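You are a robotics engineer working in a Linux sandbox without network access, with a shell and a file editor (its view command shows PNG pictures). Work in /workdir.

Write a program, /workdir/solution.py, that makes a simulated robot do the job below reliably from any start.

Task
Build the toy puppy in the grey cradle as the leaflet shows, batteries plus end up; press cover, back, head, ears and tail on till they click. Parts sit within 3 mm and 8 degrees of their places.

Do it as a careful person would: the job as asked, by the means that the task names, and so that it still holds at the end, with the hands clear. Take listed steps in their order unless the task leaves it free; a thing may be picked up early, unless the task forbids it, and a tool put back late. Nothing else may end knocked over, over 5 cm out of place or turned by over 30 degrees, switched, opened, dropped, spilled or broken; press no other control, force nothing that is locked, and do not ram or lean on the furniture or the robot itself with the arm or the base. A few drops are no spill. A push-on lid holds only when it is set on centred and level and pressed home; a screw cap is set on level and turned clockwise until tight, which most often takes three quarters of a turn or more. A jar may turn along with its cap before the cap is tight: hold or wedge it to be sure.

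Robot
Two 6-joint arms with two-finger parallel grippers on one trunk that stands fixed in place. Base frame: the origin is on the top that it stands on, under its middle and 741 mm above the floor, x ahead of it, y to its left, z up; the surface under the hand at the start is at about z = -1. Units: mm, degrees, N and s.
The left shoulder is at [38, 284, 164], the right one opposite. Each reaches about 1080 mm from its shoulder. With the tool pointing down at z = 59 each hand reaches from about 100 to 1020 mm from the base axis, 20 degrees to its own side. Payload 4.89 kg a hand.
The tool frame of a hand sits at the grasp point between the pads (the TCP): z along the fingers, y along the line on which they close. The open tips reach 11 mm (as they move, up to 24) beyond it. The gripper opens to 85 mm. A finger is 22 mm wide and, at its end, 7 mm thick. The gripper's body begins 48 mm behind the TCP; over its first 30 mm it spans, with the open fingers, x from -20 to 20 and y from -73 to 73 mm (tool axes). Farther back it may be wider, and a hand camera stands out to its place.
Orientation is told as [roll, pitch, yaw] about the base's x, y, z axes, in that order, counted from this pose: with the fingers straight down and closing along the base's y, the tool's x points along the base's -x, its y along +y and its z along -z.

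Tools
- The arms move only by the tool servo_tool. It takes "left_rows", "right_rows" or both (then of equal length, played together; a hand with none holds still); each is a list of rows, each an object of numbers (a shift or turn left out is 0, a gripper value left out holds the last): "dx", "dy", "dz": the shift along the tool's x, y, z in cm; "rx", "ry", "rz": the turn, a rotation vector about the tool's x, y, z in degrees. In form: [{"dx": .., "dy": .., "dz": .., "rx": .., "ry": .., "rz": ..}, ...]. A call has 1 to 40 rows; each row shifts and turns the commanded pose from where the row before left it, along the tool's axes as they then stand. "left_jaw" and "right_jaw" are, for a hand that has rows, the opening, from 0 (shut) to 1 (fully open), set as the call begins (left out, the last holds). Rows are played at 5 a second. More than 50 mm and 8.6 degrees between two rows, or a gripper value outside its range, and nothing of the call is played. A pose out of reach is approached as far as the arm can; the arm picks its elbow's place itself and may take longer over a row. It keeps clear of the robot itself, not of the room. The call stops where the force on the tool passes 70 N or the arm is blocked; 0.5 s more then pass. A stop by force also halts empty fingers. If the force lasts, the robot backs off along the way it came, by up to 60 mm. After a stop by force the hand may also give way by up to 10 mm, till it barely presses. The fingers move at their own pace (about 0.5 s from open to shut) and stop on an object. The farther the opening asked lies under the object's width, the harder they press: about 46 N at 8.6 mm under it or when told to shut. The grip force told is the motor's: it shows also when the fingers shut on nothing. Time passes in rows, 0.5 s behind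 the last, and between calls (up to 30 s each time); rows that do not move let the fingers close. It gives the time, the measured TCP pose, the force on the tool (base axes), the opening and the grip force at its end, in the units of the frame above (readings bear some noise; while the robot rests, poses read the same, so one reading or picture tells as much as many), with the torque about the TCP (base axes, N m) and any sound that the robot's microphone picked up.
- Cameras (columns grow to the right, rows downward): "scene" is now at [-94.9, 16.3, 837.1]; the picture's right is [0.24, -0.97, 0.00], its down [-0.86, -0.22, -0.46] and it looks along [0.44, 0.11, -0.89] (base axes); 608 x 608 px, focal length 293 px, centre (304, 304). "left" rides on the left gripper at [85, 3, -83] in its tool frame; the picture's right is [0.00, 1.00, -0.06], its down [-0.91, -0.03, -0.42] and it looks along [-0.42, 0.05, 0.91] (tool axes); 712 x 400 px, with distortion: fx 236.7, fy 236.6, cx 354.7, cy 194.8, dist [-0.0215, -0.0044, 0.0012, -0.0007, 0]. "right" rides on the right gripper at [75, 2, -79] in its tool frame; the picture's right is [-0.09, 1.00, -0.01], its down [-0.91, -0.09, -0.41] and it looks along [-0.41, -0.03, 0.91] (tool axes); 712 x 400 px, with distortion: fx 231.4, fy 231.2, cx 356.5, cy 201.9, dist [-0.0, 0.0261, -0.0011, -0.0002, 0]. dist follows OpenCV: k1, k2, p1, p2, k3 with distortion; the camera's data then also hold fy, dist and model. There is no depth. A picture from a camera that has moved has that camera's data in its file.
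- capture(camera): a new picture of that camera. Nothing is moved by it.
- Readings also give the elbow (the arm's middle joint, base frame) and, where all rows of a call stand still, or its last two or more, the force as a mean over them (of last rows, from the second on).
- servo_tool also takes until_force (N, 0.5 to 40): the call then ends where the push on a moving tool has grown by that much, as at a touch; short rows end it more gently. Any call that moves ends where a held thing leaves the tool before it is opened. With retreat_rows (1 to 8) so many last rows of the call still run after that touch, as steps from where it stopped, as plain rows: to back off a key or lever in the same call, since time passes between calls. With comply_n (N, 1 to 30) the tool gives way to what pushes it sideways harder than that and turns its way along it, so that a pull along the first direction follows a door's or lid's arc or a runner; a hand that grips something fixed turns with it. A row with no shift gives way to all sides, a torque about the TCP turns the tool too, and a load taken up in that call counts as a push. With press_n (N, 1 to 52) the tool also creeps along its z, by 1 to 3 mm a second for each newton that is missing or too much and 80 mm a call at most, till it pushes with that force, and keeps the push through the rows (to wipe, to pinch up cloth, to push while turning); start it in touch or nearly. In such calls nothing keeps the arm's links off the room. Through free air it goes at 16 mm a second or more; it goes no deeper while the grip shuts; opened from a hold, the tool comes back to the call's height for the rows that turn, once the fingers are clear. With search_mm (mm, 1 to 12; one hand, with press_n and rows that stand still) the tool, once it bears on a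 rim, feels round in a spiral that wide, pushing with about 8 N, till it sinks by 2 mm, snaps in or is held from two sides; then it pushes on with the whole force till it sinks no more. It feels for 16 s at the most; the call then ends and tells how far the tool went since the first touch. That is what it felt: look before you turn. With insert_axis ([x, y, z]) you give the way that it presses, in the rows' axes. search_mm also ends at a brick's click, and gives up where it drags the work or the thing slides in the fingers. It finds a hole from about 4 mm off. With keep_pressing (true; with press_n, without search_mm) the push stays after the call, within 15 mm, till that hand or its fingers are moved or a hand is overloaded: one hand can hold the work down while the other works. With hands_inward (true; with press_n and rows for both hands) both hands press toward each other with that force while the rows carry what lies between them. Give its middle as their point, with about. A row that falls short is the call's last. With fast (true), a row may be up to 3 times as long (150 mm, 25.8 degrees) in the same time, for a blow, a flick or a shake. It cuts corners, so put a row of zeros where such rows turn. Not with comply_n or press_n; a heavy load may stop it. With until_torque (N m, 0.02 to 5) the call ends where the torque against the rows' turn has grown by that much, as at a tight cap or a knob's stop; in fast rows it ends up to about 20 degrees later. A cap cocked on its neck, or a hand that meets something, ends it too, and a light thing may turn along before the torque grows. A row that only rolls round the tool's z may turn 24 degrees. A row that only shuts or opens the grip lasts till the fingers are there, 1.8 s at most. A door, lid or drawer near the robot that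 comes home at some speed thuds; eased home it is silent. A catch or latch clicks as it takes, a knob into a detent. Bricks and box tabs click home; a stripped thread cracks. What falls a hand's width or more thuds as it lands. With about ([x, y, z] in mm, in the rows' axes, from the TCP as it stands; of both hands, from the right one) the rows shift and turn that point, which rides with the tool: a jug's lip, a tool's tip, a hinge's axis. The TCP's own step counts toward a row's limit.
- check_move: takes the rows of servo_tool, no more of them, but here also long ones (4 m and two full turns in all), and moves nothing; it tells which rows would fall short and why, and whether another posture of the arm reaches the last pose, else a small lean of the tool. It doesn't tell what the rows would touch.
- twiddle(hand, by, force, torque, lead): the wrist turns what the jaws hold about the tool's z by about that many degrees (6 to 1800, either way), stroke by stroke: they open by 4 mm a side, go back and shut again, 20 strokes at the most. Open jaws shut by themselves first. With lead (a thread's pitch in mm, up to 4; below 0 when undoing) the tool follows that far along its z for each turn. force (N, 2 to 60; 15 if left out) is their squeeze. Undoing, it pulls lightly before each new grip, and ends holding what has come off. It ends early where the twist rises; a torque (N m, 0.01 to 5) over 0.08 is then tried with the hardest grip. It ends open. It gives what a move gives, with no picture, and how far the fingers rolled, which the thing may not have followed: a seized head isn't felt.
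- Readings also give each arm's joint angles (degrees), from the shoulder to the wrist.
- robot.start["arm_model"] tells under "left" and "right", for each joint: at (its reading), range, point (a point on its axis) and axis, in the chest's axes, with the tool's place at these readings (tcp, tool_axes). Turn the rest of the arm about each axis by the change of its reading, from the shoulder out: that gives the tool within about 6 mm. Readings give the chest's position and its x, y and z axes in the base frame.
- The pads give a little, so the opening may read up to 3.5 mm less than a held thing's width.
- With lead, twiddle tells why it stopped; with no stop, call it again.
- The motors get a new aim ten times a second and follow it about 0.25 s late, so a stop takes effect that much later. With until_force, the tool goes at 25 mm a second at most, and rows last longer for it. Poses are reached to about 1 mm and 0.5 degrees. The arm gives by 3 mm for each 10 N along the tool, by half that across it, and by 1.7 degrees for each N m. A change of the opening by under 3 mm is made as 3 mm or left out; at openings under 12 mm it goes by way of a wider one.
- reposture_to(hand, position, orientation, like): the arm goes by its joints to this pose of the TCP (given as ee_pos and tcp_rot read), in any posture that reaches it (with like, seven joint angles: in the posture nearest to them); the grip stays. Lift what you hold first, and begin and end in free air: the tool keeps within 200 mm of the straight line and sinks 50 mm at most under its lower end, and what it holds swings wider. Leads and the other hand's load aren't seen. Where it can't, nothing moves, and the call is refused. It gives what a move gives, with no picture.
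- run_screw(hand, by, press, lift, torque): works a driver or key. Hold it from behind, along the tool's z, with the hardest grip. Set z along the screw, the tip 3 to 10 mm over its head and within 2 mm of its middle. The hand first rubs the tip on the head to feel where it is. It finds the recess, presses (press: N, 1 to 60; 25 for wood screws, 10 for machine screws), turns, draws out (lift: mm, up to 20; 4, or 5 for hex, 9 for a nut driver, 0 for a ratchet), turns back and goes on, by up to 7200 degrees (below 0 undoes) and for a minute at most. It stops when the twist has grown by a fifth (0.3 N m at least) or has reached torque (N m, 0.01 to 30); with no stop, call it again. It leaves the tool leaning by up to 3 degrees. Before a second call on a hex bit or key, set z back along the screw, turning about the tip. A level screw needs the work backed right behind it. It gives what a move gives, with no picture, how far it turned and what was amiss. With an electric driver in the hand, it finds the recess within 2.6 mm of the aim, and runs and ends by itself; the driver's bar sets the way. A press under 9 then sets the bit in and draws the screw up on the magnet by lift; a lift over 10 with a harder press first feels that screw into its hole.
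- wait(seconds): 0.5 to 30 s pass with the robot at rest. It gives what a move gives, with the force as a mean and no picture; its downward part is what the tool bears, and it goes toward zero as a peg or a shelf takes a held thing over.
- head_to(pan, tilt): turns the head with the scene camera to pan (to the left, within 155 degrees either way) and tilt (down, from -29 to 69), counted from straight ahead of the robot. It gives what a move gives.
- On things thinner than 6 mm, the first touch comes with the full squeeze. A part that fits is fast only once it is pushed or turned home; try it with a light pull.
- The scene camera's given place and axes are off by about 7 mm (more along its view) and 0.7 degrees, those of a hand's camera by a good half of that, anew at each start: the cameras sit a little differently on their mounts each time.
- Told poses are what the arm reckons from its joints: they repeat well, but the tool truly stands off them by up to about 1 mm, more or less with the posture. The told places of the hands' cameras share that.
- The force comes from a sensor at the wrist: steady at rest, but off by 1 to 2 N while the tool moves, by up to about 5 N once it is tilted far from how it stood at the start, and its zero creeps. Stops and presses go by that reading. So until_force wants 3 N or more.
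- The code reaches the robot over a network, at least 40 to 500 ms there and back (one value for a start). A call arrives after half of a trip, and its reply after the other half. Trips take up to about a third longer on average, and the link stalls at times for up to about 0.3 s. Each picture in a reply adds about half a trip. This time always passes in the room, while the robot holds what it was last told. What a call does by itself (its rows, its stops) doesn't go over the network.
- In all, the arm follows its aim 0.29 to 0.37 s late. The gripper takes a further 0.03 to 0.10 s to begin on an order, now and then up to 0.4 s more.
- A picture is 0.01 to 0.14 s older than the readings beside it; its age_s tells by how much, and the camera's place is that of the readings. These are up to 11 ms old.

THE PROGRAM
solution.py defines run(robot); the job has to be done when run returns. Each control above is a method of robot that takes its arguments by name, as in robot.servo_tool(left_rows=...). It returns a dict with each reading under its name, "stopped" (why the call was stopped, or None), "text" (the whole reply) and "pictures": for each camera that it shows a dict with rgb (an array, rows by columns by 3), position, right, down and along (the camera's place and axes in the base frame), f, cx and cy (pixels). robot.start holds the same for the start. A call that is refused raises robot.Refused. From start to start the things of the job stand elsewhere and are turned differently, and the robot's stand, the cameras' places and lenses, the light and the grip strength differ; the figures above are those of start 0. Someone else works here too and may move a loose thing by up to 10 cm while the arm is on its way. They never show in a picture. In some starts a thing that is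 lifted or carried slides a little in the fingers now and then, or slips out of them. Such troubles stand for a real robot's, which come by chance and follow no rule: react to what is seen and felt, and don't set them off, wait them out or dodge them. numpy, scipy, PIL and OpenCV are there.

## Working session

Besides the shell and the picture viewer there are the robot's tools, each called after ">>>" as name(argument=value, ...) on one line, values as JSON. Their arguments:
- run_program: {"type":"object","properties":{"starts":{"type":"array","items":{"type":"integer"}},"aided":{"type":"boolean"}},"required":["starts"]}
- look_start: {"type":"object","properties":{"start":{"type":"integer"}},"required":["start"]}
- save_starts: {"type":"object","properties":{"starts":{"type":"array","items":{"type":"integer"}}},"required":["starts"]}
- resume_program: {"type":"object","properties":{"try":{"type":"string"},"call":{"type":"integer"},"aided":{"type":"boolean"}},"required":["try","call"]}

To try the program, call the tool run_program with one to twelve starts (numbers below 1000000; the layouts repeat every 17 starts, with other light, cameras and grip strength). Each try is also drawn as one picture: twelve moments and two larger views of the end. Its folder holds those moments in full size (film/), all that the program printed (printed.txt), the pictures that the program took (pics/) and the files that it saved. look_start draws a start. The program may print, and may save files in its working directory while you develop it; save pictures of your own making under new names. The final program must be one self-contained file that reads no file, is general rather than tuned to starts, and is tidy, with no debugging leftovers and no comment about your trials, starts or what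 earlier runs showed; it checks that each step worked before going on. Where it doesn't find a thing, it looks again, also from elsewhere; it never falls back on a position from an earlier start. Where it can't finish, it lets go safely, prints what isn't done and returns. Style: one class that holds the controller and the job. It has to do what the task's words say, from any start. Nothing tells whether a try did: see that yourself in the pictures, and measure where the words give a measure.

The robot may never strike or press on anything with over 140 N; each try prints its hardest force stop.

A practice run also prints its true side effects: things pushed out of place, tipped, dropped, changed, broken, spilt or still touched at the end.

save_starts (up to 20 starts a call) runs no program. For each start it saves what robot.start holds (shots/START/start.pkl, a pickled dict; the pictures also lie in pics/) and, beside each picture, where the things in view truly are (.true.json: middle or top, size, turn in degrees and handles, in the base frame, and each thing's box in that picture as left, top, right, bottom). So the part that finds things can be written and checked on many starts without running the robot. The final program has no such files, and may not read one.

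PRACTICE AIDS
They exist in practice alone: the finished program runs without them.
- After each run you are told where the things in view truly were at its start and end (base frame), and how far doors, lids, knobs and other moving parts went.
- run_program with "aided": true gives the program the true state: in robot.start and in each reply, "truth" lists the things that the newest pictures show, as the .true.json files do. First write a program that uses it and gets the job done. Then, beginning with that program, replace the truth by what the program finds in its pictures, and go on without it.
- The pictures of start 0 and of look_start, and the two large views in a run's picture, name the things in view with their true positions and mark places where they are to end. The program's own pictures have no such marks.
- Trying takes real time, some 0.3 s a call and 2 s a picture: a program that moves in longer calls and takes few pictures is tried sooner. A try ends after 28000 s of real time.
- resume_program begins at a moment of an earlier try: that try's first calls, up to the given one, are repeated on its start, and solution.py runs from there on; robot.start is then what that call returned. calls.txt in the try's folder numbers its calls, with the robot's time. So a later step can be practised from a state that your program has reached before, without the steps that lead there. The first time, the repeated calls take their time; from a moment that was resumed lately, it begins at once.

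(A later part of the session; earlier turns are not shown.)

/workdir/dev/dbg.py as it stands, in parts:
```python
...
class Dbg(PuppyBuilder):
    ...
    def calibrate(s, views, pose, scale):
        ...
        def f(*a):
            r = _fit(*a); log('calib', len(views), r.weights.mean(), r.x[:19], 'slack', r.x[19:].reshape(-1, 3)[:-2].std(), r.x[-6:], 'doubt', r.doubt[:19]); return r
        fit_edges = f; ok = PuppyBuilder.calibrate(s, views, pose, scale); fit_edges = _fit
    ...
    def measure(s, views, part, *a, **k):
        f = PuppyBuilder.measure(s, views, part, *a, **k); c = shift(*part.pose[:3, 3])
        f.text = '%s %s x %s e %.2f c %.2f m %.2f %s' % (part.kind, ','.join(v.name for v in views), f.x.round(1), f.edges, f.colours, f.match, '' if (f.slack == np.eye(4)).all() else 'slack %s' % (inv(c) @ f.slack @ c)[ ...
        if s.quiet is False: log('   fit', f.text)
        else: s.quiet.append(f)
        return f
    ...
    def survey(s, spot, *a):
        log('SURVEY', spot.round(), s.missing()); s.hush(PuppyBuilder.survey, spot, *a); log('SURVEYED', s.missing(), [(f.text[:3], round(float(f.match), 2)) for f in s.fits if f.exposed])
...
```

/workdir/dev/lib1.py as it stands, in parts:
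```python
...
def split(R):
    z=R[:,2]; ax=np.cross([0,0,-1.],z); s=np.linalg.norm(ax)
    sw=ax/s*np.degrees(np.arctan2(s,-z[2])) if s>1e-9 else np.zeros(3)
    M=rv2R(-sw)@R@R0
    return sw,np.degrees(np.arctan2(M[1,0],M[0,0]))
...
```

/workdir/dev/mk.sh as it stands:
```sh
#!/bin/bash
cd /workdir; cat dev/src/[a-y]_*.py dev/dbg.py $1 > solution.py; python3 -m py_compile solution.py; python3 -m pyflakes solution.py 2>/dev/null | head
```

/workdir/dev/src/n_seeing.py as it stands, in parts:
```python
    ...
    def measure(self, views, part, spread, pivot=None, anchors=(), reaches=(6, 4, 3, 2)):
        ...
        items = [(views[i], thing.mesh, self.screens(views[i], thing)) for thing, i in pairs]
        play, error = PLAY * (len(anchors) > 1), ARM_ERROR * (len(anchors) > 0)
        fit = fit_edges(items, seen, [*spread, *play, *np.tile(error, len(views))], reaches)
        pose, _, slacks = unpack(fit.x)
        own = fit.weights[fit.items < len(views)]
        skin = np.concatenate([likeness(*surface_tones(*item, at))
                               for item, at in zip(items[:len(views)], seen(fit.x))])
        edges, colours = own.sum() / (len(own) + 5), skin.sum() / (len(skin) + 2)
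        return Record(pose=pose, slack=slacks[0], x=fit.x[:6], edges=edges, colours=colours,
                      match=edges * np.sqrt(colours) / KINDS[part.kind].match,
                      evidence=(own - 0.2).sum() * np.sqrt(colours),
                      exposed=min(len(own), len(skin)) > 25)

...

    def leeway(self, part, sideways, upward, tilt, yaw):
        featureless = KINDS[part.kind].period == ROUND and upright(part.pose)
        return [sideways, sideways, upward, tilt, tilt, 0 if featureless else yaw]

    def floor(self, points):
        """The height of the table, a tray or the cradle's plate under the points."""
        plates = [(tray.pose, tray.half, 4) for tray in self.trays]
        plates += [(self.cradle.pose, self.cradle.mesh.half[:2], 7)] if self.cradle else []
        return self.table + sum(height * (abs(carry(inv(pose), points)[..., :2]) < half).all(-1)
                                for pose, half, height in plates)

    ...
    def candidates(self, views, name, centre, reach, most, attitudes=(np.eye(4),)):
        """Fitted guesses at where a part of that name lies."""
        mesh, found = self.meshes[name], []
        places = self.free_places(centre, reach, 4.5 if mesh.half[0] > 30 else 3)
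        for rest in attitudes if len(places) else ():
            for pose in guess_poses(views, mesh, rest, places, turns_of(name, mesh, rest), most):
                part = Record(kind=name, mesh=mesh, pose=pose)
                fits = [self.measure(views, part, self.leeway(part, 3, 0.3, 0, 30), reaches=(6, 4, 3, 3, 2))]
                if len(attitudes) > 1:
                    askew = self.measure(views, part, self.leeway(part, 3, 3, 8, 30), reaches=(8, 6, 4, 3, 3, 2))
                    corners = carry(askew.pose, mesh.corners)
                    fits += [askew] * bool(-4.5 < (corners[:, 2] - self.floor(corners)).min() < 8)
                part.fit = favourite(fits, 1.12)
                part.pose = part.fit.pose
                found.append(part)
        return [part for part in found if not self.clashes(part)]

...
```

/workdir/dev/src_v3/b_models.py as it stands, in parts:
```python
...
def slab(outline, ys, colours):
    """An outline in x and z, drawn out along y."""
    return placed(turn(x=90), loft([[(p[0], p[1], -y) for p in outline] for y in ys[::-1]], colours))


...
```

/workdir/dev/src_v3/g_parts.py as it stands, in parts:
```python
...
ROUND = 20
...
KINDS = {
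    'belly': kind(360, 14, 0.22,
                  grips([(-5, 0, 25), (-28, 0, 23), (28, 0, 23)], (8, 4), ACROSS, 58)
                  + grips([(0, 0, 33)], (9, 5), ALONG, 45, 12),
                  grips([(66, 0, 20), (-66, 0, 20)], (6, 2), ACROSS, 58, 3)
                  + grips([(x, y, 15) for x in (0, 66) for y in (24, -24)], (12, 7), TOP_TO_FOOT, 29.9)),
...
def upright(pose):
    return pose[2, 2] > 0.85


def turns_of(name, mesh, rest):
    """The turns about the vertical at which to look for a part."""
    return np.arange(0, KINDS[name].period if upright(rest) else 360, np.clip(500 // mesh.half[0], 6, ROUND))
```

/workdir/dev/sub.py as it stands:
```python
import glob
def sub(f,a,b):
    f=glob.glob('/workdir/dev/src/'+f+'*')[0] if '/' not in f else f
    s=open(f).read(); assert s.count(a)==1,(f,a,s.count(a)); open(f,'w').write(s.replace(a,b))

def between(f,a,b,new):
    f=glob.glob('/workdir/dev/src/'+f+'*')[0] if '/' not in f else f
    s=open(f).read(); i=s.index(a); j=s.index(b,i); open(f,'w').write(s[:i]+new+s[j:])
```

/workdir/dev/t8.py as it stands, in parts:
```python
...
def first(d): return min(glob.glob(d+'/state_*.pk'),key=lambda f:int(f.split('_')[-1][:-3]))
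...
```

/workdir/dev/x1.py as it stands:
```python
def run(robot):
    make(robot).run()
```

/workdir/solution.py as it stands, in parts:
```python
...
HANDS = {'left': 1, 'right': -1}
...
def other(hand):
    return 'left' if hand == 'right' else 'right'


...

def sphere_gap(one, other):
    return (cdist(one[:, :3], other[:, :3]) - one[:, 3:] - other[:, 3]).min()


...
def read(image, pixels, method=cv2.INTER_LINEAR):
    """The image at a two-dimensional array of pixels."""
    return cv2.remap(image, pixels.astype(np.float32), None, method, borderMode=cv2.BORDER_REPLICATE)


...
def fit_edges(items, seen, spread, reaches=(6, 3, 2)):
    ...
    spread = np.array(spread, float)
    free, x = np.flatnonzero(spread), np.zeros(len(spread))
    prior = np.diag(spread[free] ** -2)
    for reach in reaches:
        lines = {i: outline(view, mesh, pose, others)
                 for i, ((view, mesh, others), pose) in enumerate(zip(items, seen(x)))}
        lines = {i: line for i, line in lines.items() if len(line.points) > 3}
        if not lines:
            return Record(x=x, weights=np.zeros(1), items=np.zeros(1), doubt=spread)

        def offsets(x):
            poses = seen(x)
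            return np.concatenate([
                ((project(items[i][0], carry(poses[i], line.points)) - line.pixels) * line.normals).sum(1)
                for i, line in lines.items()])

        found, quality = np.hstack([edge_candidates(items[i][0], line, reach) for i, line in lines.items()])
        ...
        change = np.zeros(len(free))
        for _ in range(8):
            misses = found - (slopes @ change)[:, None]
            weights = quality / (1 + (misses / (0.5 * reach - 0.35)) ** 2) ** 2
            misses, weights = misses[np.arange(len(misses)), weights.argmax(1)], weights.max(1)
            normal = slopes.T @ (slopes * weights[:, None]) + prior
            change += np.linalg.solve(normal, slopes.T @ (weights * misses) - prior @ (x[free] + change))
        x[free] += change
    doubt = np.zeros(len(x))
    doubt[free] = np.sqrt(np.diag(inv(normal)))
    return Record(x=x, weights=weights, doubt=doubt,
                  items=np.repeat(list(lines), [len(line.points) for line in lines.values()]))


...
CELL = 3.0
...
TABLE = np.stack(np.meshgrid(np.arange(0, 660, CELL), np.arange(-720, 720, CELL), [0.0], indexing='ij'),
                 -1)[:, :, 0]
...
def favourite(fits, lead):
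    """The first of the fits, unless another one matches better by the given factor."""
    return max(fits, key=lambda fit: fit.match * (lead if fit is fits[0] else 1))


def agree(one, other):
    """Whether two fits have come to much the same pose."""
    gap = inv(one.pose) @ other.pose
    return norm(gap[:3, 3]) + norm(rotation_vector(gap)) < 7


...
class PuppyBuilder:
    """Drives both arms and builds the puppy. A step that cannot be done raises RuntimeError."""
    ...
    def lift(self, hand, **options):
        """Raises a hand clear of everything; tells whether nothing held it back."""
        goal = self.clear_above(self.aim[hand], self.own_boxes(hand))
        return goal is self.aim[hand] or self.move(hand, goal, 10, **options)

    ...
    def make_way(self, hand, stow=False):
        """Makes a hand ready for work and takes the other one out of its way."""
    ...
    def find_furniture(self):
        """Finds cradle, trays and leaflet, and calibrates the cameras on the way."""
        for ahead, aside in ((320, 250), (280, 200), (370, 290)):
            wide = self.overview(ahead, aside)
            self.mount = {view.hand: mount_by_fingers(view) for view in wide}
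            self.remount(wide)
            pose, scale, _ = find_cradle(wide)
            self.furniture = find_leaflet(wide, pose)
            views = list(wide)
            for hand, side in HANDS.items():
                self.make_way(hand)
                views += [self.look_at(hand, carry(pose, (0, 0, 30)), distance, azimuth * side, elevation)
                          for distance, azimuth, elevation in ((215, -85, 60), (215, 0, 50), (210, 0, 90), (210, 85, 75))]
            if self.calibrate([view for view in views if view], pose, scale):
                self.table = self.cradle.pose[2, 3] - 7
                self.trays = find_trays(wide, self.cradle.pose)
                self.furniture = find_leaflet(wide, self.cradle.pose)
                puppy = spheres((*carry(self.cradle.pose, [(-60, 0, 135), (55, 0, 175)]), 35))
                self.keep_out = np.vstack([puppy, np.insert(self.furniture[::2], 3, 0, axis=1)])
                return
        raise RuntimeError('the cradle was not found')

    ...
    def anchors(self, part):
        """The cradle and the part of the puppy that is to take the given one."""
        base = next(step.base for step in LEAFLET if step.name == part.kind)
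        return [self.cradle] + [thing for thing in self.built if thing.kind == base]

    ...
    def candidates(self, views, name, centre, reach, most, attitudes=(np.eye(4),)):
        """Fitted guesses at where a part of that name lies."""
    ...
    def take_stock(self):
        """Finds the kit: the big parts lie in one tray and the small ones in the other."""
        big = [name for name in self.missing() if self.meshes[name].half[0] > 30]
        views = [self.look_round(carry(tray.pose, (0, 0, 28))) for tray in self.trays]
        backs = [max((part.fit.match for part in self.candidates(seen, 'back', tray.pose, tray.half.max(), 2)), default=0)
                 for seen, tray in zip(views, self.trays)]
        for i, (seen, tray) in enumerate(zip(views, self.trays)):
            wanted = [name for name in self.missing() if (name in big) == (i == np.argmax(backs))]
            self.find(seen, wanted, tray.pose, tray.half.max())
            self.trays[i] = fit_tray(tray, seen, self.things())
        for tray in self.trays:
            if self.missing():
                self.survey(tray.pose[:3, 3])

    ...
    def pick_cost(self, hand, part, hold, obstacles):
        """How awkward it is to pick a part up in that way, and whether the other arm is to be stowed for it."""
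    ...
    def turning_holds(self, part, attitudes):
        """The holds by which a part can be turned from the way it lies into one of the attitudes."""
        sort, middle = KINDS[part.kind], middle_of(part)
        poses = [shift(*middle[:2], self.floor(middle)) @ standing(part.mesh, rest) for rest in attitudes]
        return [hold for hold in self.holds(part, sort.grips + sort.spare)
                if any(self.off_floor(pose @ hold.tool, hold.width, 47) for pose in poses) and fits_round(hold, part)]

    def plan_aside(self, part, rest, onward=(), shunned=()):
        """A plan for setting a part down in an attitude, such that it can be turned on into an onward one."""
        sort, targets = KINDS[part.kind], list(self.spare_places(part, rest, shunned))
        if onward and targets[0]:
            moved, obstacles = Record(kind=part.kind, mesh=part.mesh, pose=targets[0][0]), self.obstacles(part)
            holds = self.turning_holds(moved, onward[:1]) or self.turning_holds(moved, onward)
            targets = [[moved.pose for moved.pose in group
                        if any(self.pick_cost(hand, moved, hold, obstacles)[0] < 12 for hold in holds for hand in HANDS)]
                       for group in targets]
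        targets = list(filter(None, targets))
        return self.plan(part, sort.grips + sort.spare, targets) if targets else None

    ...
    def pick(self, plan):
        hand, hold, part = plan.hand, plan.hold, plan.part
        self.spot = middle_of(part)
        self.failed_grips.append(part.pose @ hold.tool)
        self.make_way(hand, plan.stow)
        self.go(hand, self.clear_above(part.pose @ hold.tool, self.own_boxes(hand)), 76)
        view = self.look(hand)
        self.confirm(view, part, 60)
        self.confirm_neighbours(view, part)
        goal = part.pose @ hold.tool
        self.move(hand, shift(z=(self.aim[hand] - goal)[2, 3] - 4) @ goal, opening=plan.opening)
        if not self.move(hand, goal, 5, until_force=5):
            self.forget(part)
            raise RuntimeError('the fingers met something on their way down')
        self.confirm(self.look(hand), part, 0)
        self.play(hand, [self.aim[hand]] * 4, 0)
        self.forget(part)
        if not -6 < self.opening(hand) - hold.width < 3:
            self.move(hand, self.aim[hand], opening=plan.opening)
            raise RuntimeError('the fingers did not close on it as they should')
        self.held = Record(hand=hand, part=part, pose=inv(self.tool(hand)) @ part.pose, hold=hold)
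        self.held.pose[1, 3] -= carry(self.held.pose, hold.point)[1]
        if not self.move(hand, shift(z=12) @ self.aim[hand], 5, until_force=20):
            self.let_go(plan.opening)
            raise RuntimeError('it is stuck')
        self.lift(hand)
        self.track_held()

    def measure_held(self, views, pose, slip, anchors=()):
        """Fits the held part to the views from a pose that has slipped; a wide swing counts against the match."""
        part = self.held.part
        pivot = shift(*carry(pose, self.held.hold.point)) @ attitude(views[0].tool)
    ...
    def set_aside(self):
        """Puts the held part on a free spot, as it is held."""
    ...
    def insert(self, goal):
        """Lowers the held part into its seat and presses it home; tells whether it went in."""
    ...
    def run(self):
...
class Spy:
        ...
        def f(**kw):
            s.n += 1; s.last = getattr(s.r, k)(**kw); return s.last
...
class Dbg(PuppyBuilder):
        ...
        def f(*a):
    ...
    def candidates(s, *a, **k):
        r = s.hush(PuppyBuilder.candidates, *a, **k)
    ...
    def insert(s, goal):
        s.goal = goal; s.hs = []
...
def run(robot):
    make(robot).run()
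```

```bash
cd /workdir && cat > /tmp/e.py <<'E'
exec(open('/workdir/dev/sub.py').read())
sub('p_','''            self.lift(hand)
        if self.held:
            self.set_aside()
        self.survey(self.spot)''','''            self.lift(hand)
        for hand in HANDS:
            self.make_way(hand)
        if self.held:
            self.set_aside()
        self.survey(self.spot)''')
sub('d_',', items=np.zeros(1), doubt=spread)',', items=np.zeros(1))')
sub('d_','''    doubt = np.zeros(len(x))
    doubt[free] = np.sqrt(np.diag(inv(normal)))
    return Record(x=x, weights=weights, doubt=doubt,
                  items=np.repeat(list(lines), [len(line.points) for line in lines.values()]))''','''    return Record(x=x, weights=weights, items=np.repeat(list(lines), [len(line.points) for line in lines.values()]))''')
sub('/workdir/dev/dbg.py',", 'doubt', r.doubt[:19])",")")
sub('c_','''def sphere_gap(one, other):
    return (cdist(one[:, :3], other[:, :3]) - one[:, 3:] - other[:, 3]).min()''','''def sphere_gap(these, those):
    return (cdist(these[:, :3], those[:, :3]) - these[:, 3:] - those[:, 3]).min()''')
sub('m_','def agree(one, other):','def agree(first, second):')
sub('m_','inv(one.pose) @ other.pose','inv(first.pose) @ second.pose')
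E
python3 /tmp/e.py; cat > dev/final.sh <<'E'
#!/bin/bash
cd /workdir; python3 - <<'P'
import glob,re
parts=[open(f).read().strip('\n') for f in sorted(glob.glob('dev/src/[a-y]_*.py'))]
s=parts[0]
for p in parts[1:]: s+=('\n\n' if p.startswith('    ') else '\n\n\n')+p
open('solution.py','w').write(s+'\n\n\ndef run(robot):\n    PuppyBuilder(robot).run()\n')
P
python3 -m py_compile solution.py; python3 -m pyflakes solution.py 2>/dev/null
E
bash dev/final.sh; python3 -m pycodestyle --version; python3 -m pyflakes --version; awk 'length>120{print FILENAME":"FNR": "$0}' solution.py; wc solution.py; cat dev/src/b_models.py
```

```text
solution.py:622:     taken = np.histogram2d(*(points[:, :2] - TABLE[0, 0, :2]).T / CELL, [np.arange(n + 1) - 0.5 for n in TABLE.shape[:2]])[0]
solution.py:1206:                           for distance, azimuth, elevation in ((215, -85, 60), (215, 0, 50), (210, 0, 90), (210, 85, 75))]
solution.py:1377:         backs = [max((part.fit.match for part in self.candidates(seen, 'back', tray.pose, tray.half.max(), 2)), default=0)
solution.py:1523:                         if any(self.pick_cost(hand, moved, hold, obstacles)[0] < 12 for hold in holds for hand in HANDS)]
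solution.py:1533:         moves.insert(1 if self.turning_holds(part, attitudes[:1]) else now, (part, attitudes[now], attitudes[:now], [part]))
solution.py:1662:             best = favourite([self.measure_held([own, side], guess, (-depth, 0, depth, 0, 0, 0), self.anchors(held.part))
 1908 12093 98125 solution.py
# ------------------------------------------------------------------------------ meshes

def loft(rings, colours, ends=(True, True)):
    """A solid through rings of corners: its corners, triangles and their colours."""
    rings = np.array(rings, float)
    count, size = rings.shape[:2]
    colours = colours.split() if ' ' in colours else [colours] * (count - 1)
    corners, faces, paints = list(rings.reshape(-1, 3)), [], []
    around = [(i, (i + 1) % size) for i in range(size)]
    for ring, (i, j) in itertools.product(range(count - 1), around):
        a, b = ring * size + i, ring * size + j
        faces += [(a, b, b + size), (a, b + size, a + size)]
        paints += [colours[ring]] * 2
    for ring, closed in zip((0, count - 1), ends):
        if closed:
            first, middle = ring * size, len(corners)
            corners.append(rings[ring].mean(0))
            faces += [(first + i, first + j, middle)[::1 if ring else -1] for i, j in around]
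            paints += [colours[-1 if ring else 0]] * size
    return np.array(corners), np.array(faces), paints


def rectangle(x0, x1, y0, y1, z):
    return [(x0, y0, z), (x1, y0, z), (x1, y1, z), (x0, y1, z)]


def rounded(a, b, radius, z, steps=5):
    signs = (1, 1), (-1, 1), (-1, -1), (1, -1)
    return [(sx * (a - radius) + radius * np.cos(t), sy * (b - radius) + radius * np.sin(t), z)
            for quarter, (sx, sy) in enumerate(signs)
            for t in (quarter + np.linspace(0, 1, steps)) * np.pi / 2]


def oval(a, b, z, x=0.0, y=0.0, power=2.0, steps=20):
    t = np.arange(steps) * 2 * np.pi / steps
    r = (abs(np.cos(t)) ** power + abs(np.sin(t)) ** power) ** (-1 / power)
    return np.c_[x + a * r * np.cos(t), y + b * r * np.sin(t), np.full(steps, z)]


def placed(pose, solid):
    corners, faces, paints = solid
    return carry(pose, corners), faces, paints


def paired(*solids):
    """The solids and their copies half a turn round."""
    return list(solids) + [placed(turn(z=180), solid) for solid in solids]


def box(x0, x1, y0, y1, z0, z1, colour):
    return loft([rectangle(x0, x1, y0, y1, z) for z in (z0, z1)], colour)


def spindle(profile, colours, x=0.0, y=0.0, steps=20, ends=(True, True)):
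    return loft([oval(r, r, z, x, y, steps=steps) for r, z in profile], colours, ends)


def slab(outline, ys, colours):
    """An outline in x and z, drawn out along y."""
    return placed(turn(x=90), loft([[(p[0], p[1], -y) for p in outline] for y in ys[::-1]], colours))


def disc(x, z, radius, y0, y1, colour, steps=16):
    return slab(oval(radius, radius, 0, x, z, steps=steps), (y0, y1), colour)


def peg(x, y, a, b, z0, z1, chamfer, lead):
    return loft([rectangle(x - a + e, x + a - e, y - b + e, y + b - e, z)
                 for e, z in ((0, z0), (0, z1 - lead), (chamfer, z1))], 'tan')


def bead(x, y, z):
    return spindle([(5 * np.cos(t), z + 5 * np.sin(t)) for t in np.linspace(-1.3, 1.3, 5)],
                   'black', x, y, 10)


def cradle_solids():
    def guide(inner, outer):
        return loft([rectangle(inner + e, outer, -12, 12, z)
                     for e, z in ((0, RAIL), (0, 51), (3, 55))], 'white')
    return [box(-104.1, 104.1, -56.1, 56.1, -7, 0, 'grey'),
            box(-95.4, 95.4, -15.5, 15.5, 0, RAIL, 'grey'),
            *paired(guide(85.4, 94.5), placed(turn(z=90), guide(29.4, 36.5)),
                    box(-13.7, 13.7, 15.5, 36.4, 0, RAIL, 'grey'))]


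def belly_solids():
    def rim(a, b, radius):
        notch = (6.8, 29.9), (4.4, 25.8), (4.39, 17.4), (-4.39, 17.4), (-4.4, 25.8), (-6.8, 29.9)
        plain = rounded(a, b, radius, 29.9)
        half = plain[:5] + [(x + dx, b, z) for x in (52, -52) for dx, z in notch] + plain[5:10]
        return np.vstack([half, np.array(half) * [-1, -1, 1]])
    outer, inner = rim(85, 29, 12.3), rim(81.9, 25.9, 9.2)
    return [loft([outer * [1, 1, 0], outer, inner, inner * [1, 1, 0] + [0, 0, 3]], 'cream'),
            box(-73.9, -52.1, -18.8, 18.8, 3, 37.7, 'black'),
            *[spindle([(7.7, 37.7), (7.7, 37.75)], 'black', -63, y) for y in (8.6, -8.6)],
            *paired(spindle([(5, 3), (5, 37), (2.6, 41.3)], 'cream', 16.5, steps=12),
                    box(19, 31, 23.2, 25.6, 3, 35.9, 'cream'),
                    box(-31, -19, 23.2, 25.6, 3, 35.9, 'cream'),
                    box(79.1, 81.6, -8, 8, 3, 35.9, 'cream'))]


def gearbox_solids():
    bosses = ((-49.5, 39.8), (-45.5, 63.8), (2.5, 71.8), (21.5, 69.8), (43.5, 59.8), (50, 35.9),
              (35.5, 13.9), (16.5, 8))
    casing = ((7.8, 7.4), (38.5, 14.1), (45.4, 23.4), (50.4, 44.2), (49.7, 56.9), (37.5, 64.7),
              (29.7, 71.2), (-1.2, 75.4), (-8.1, 72), (-36, 69), (-42.5, 69.7), (-50.8, 59.6),
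              (-47.5, 35.9), (7, 36))
    wheels = ((23.6, 39.9, 25.3, -11.9, 0), (23.6, 39.9, 18.3, -14.9, 0), (-18.5, 56.2, 14.7, -12.9, 0),
              (-41.6, 48.1, 6.9, -14.1, 0), (32.8, 30.2, 13, 0, 12.3), (-34.5, 49.9, 11.4, 0, 12.7))
    return [slab(casing, (-9.5, 9.5), 'orange'),
            *[disc(x, z, 4.2, -12.8, 12.8, 'orange', 8) for x, z in bosses],
            *[disc(*wheel, 'orange') for wheel in wheels],
            box(-46.5, 8, -13.2, 13.2, 0, 36.4, 'orange'),
            box(-22.5, -8.5, -13.5, 12.7, 73.7, 78.7, 'orange'),
            box(18.9, 27.6, 9.5, 22.2, 50.9, 63.9, 'orange'),
            box(8, 18.5, 9.5, 21, 52.3, 64.5, 'metal'),
            box(-11.6, 6.8, 9.5, 15.6, 66.4, 69.4, 'pink'),
            disc(-3.4, 59.7, 7.9, 9.5, 19.4, 'pink', 12),
            disc(23.6, 39.9, 6.4, -17.7, 0, 'green', 12)]


def battery_solids():
    return [spindle([(7.1, z) for z in (0, 35.3, 46.7, 48.3)], 'green yellow metal'),
            spindle([(2.6, 48.3), (2.6, 50)], 'metal', steps=12)]


def cover_solids():
    outside = [rounded(11.5, 20, 3.4, z) for z in (0, 19)]
    return [loft([rounded(8, 16.5, 0.3, z) for z in (16, 0)] + outside, 'grey')]


def leg_solids(inward):
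    """A leg whose hip pin points along +y (inward 1) or -y (inward -1)."""
    hip = spindle([(13, -6), (15, -4), (15, 4), (13, 6)], 'tan', 0, HIP, 24)
    paw = (16.8, 10.9, 0), (17.1, 11.5, 3), (17, 11.2, 8), (14.7, 9.3, 12.5), (11.8, 7, 14.8)
    return [placed(turn(x=90), hip),
            loft([rounded(a, 5.5, 2, z, 2) for a, z in ((9.4, 14.8), (11.9, 52))], 'tan', (True, False)),
            disc(0, HIP, 4, *sorted((6 * inward, 10.3 * inward)), 'tan', 12),
            disc(0, HIP, 6.8, *sorted((10.3 * inward, 12.2 * inward)), 'tan'),
            loft([oval(a, b, z, 4.9, power=3, steps=24) for a, b, z in paw], 'cream')]


def back_solids():
    profile = (0, 0), (0, 45.2), (1.8, 53), (4.5, 57.5), (7.3, 60.5), (12.2, 62)
    return [loft([rounded(85 - e, 29, 11.6 - e / 2, z) * np.array([1, 1 - e / 29, 1])
                  for e, z in profile], 'tan'),
            peg(55, 0, 7, 7, 62, 84, 2, 3), peg(-60, 0, 4, 4, 62, 70, 1.2, 2),
            *[disc(x, z, r, -29.1 - r / 100, 29.1 + r / 100, 'brown', 20)
              for x, z, r in ((-8, 26, 13), (-24, 33, 8), (22, 15, 6))]]


def tail_solids():
    rings = (9.4, 0, 0), (8.4, -0.3, 12), (6.8, -2.4, 25), (6.2, -6.5, 35), (4.2, -11.2, 43), (2, -14, 47)
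    return [loft([oval(r, r, z, x) for r, x, z in rings], 'brown brown brown cream cream')]


def collar_solids():
    profile = (10.5, 0), (17, 0), (17, 10), (10.5, 10), (10.5, 0), (11, 0)
    return [spindle(profile, 'red', steps=28, ends=(False, False))]


def head_solids():
    skull = ((19, 19.4, 0), (25.3, 24.6, 7), (27.4, 26.6, 15), (27.4, 27.1, 23), (27.1, 27, 31),
             (24.8, 25.9, 39), (20.4, 23.2, 44.9))
    snout = (16.3, 11.8, 24), (14.9, 11.4, 38), (12.6, 9.2, 45.1)
    return [loft([oval(a, b, z, power=3, steps=28) for a, b, z in skull], 'tan'),
            *[peg(-3, y, 2.5, 4, 44.9, 51.8, 1, 1.7) for y in (13, -13)],
            placed(turn(z=90) @ turn(x=90),
                   loft([oval(a, b, x, 0, 14.8, power=3) for a, b, x in snout], 'cream')),
            bead(46.3, 0, 19.7), bead(24.1, 10.5, 32.6), bead(24.1, -10.5, 32.6)]


def ear_solids():
    rings = (6.5, 9.3, 0), (6.5, 10.4, 8), (5.7, 9.6, 16), (4.3, 6.4, 24), (2.5, 2.9, 30)
    return [loft([oval(a, b, z, power=3.2, steps=24) for a, b, z in rings], 'brown')]


RAIL = 40.9
HIP = 61.8
SOLIDS = {
    'cradle': cradle_solids(), 'belly': belly_solids(), 'gearbox': gearbox_solids(),
    'battery': battery_solids(), 'cover': cover_solids(), 'left leg': leg_solids(-1),
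    'right leg': leg_solids(1), 'back': back_solids(), 'tail': tail_solids(),
    'collar': collar_solids(), 'head': head_solids(), 'ear': ear_solids()}


def make_mesh(solids, scale=1.0):
    """Joins solids into a mesh with its edges and a cloud of points on its surface."""
    firsts = np.cumsum([0] + [len(solid[0]) for solid in solids])
    corners = scale * np.vstack([solid[0] for solid in solids])
    faces = np.vstack([solid[1] + first for solid, first in zip(solids, firsts)])
    paints = np.array([paint for solid in solids for paint in solid[2]])
    a, b, c = corners[faces].transpose(1, 0, 2)
    normals = np.cross(b - a, c - a)
    areas = np.cumsum(norm(normals, axis=1)) / 2
    normals = unit(normals)
    owner = {(face[i - 1], face[i]): n for n, face in enumerate(faces.tolist()) for i in range(3)}
    edges = np.array([(i, j, n, owner[j, i]) for (i, j), n in owner.items()
                      if i < j and (j, i) in owner])
    flatness = (normals[edges[:, 2]] * normals[edges[:, 3]]).sum(1)
    sharp = (flatness < 0.8) | (paints[edges[:, 2]] != paints[edges[:, 3]])
    kept = sharp | (flatness < 0.99999)
    count = int(np.clip(areas[-1] / 20, 300, 2500))
    under = np.searchsorted(areas, (np.arange(count) + 0.5) / count * areas[-1])
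    weights = np.random.default_rng(0).dirichlet([1, 1, 1], count)
    return Record(corners=corners, faces=faces, normals=normals, paints=paints,
                  offsets=(normals * a).sum(1), edges=edges[kept], sharp=sharp[kept],
                  cloud=np.einsum('ij,ijk->ik', weights, corners[faces[under]]), under=under,
                  middle=(corners.min(0) + corners.max(0)) / 2, half=np.ptp(corners, axis=0) / 2)


def make_meshes(scale):
    """The kit's meshes, each with its bulk: the points that a hand has to keep clear of."""
    meshes = {name: make_mesh(solids, scale) for name, solids in SOLIDS.items()}
    block = make_mesh([box(-46.5, 45, -17.7, 22.2, 0, 75, 'orange')], scale)
    for name, mesh in meshes.items():
        mesh.bulk = np.vstack([mesh.cloud, block.cloud if name == 'gearbox' else mesh.corners])
    return meshes


def standing(mesh, rest):
    """The pose at which a mesh in the given attitude stands on the origin."""
    return shift(*-carry(rest, mesh.middle)[:2], -carry(rest, mesh.bulk)[:, 2].min()) @ rest


def middle_of(thing):
    return carry(thing.pose, thing.mesh.middle)
python3.13: No module named pycodestyle
python3.13: No module named pyflakes
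```

```bash
cd /workdir && cat > /tmp/e.py <<'E'
exec(open('/workdir/dev/sub.py').read())
sub('e_','''    taken = np.histogram2d(*(points[:, :2] - TABLE[0, 0, :2]).T / CELL, [np.arange(n + 1) - 0.5 for n in TABLE.shape[:2]])[0]
''','''    borders = [np.arange(count + 1) - 0.5 for count in TABLE.shape[:2]]
    taken = np.histogram2d(*(points[:, :2] - TABLE[0, 0, :2]).T / CELL, borders)[0]
''')
sub('m_','''                          for distance, azimuth, elevation in ((215, -85, 60), (215, 0, 50), (210, 0, 90), (210, 85, 75))]
''','''                          for distance, azimuth, elevation in close_ups]
''')
sub('m_','''        for ahead, aside in ((320, 250)''','''        close_ups = (215, -85, 60), (215, 0, 50), (210, 0, 90), (210, 85, 75)
        for ahead, aside in ((320, 250)''')
sub('n_','''        backs = [max((part.fit.match for part in self.candidates(seen, 'back', tray.pose, tray.half.max(), 2)), default=0)
                 for seen, tray in zip(views, self.trays)]
''','''        backs = [self.candidates(seen, 'back', tray.pose, tray.half.max(), 2) for seen, tray in zip(views, self.trays)]
        with_back = np.argmax([max((part.fit.match for part in parts), default=0) for parts in backs])
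''')
sub('n_','(i == np.argmax(backs))','(i == with_back)')
between('o_','        if onward and targets[0]:','        targets = list(filter(None, targets))','''        if onward and targets[0]:
            moved, obstacles = copy_at(part, targets[0][0]), self.obstacles(part)
            holds = self.turning_holds(moved, onward[:1]) or self.turning_holds(moved, onward)
            targets = [[pose for pose in group if any(self.pick_cost(hand, copy_at(part, pose), hold, obstacles)[0] < 12
                                                      for hold in holds for hand in HANDS)] for group in targets]
''')
sub('b_','''def middle_of(thing):''','''def copy_at(thing, pose):
    return Record(kind=thing.kind, mesh=thing.mesh, pose=pose)


def middle_of(thing):''')
sub('o_','''        moves.insert(1 if self.turning_holds(part, attitudes[:1]) else now, (part, attitudes[now], attitudes[:now], [part]))
''','''        elsewhere = part, attitudes[now], attitudes[:now], [part]
        moves.insert(1 if self.turning_holds(part, attitudes[:1]) else now, elsewhere)
''')
sub('p_','''            best = favourite([self.measure_held([own, side], guess, (-depth, 0, depth, 0, 0, 0), self.anchors(held.part))
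''','''            anchors = self.anchors(held.part)
            best = favourite([self.measure_held([own, side], guess, (-depth, 0, depth, 0, 0, 0), anchors)
''')
E
python3 /tmp/e.py; cat > dev/lint.py <<'E'
import ast,builtins,collections,symtable
s=open('/workdir/solution.py').read(); t=ast.parse(s)
loads=collections.Counter(n.id for n in ast.walk(t) if isinstance(n,ast.Name) and isinstance(n.ctx,ast.Load)); attrs=collections.Counter(n.attr for n in ast.walk(t) if isinstance(n,ast.Attribute) and isinstance(n.ctx,ast.Load))
top=symtable.symtable(s,'s','exec'); G={x.get_name() for x in top.get_symbols() if x.is_assigned() or x.is_imported()}
print('unused globals',[g for g in G if not loads[g]])
for n in ast.walk(t):
    if isinstance(n,ast.ClassDef): print('unused methods',[f.name for f in n.body if isinstance(f,ast.FunctionDef) and not attrs[f.name]])
    if isinstance(n,ast.FunctionDef):
        st={x.id for x in ast.walk(n) if isinstance(x,ast.Name) and isinstance(x.ctx,ast.Store)}|{a.arg for a in n.args.args}; ld={x.id for x in ast.walk(n) if isinstance(x,ast.Name) and isinstance(x.ctx,ast.Load)}
        if st-ld-{'_'}: print('unused in',n.name,st-ld-{'_'})
        if st&G: print('shadow in',n.name,st&G)
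def walk(tb):
    for x in tb.get_symbols():
        if x.is_global() and x.is_referenced() and x.get_name() not in G and not hasattr(builtins,x.get_name()): print('undefined',x.get_name(),tb.get_name())
    for c in tb.get_children(): walk(c)
walk(top)
print('unread attrs',{n.attr for n in ast.walk(t) if isinstance(n,ast.Attribute) and not attrs[n.attr]}|{k.arg for n in ast.walk(t) if isinstance(n,ast.Call) and getattr(n.func,'id','')=='Record' for k in n.keywords if k.arg and not attrs[k.arg]})
print('long',[i+1 for i,l in enumerate(s.split('\n')) if len(l)>120 or l!=l.rstrip()], 'blank','\n\n\n\n' in s)
E
sed -i 's/python3 -m pyflakes solution.py 2>\/dev\/null/python3 dev\/lint.py/' dev/final.sh; bash dev/final.sh
```

```text
unused globals ['run']
shadow in shift {'z', 'y', 'x'}
shadow in turn {'z', 'y', 'x'}
shadow in rectangle {'z'}
shadow in rounded {'z'}
shadow in oval {'z', 'y', 'x'}
shadow in box {'z'}
shadow in spindle {'z', 'y', 'x'}
shadow in slab {'y', 'outline'}
shadow in disc {'z', 'x'}
shadow in peg {'z', 'y', 'x'}
shadow in bead {'z', 'y', 'x'}
shadow in cradle_solids {'z'}
shadow in belly_solids {'z', 'y', 'x'}
shadow in gearbox_solids {'z', 'x'}
shadow in battery_solids {'z'}
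shadow in cover_solids {'z'}
shadow in leg_solids {'z'}
shadow in back_solids {'z', 'x'}
shadow in tail_solids {'z', 'x'}
shadow in head_solids {'z', 'y', 'x'}
shadow in ear_solids {'z'}
shadow in make_meshes {'name'}
shadow in finger_solids {'place', 'z', 'y'}
shadow in gripper_solids {'z', 'y'}
shadow in posture {'base', 'z', 'x'}
shadow in swung_to {'y', 'x'}
shadow in leg_of_path {'base'}
shadow in project {'y', 'x'}
shadow in fit_edges {'x'}
shadow in find_cradle {'place'}
shadow in stretch {'z', 'y', 'x'}
shadow in find_trays {'place'}
shadow in fit_tray {'z'}
shadow in find_leaflet {'place', 'z', 'y'}
shadow in rests {'name'}
shadow in turns_of {'name'}
shadow in stow_poses {'z', 'y', 'x'}
unused methods ['__init__']
shadow in guide {'z'}
shadow in rim {'z', 'x'}
shadow in anchors {'base'}
unused in leeway {'self'}
shadow in candidates {'name'}
shadow in find {'name'}
shadow in take_stock {'name'}
shadow in search {'name', 'y', 'x'}
shadow in holds {'z', 'y', 'x'}
shadow in elbow_room {'z'}
shadow in shaft_room {'z'}
shadow in pick_cost {'z'}
shadow in seats {'base'}
shadow in watch {'z'}
shadow in measure_held {'swung'}
shadow in offsets {'x'}
shadow in seen {'x'}
shadow in unpack {'x'}
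shadow in seen {'x'}
unread attrs {'colours'}
long [] blank False
```

```bash
cd /workdir && cat > /tmp/e.py <<'E'
exec(open('/workdir/dev/sub.py').read())
between('n_','    def leeway(','    def floor(','')
sub('g_','def turns_of(','''def leeway(part, sideways, upward, tilt, yaw):
    """How far a fit may move a part in each of the six ways."""
    featureless = KINDS[part.kind].period == ROUND and upright(part.pose)
    return [sideways, sideways, upward, tilt, tilt, 0 if featureless else yaw]


def turns_of(''')
sub('b_','def slab(outline, ys, colours):\n    """An outline in','def slab(profile, ys, colours):\n    """A profile in')
sub('b_','for p in outline]','for p in profile]')
sub('n_',' edges=edges, colours=colours,','')
sub('/workdir/dev/dbg.py',"x %s e %.2f c %.2f m","x %s m")
sub('/workdir/dev/dbg.py',"f.edges, f.colours, ","")
E
python3 /tmp/e.py; sed -i 's/self\.leeway(/leeway(/' dev/src/*.py; sed -i "s/if st&G: print/if st\&G-{'x','y','z','name','place','base','swung'}: print/" dev/lint.py; bash dev/final.sh; bash dev/mk.sh dev/x1.py
```

```text
unused globals ['run']
unused methods ['__init__']
unread attrs set()
long [] blank False
```

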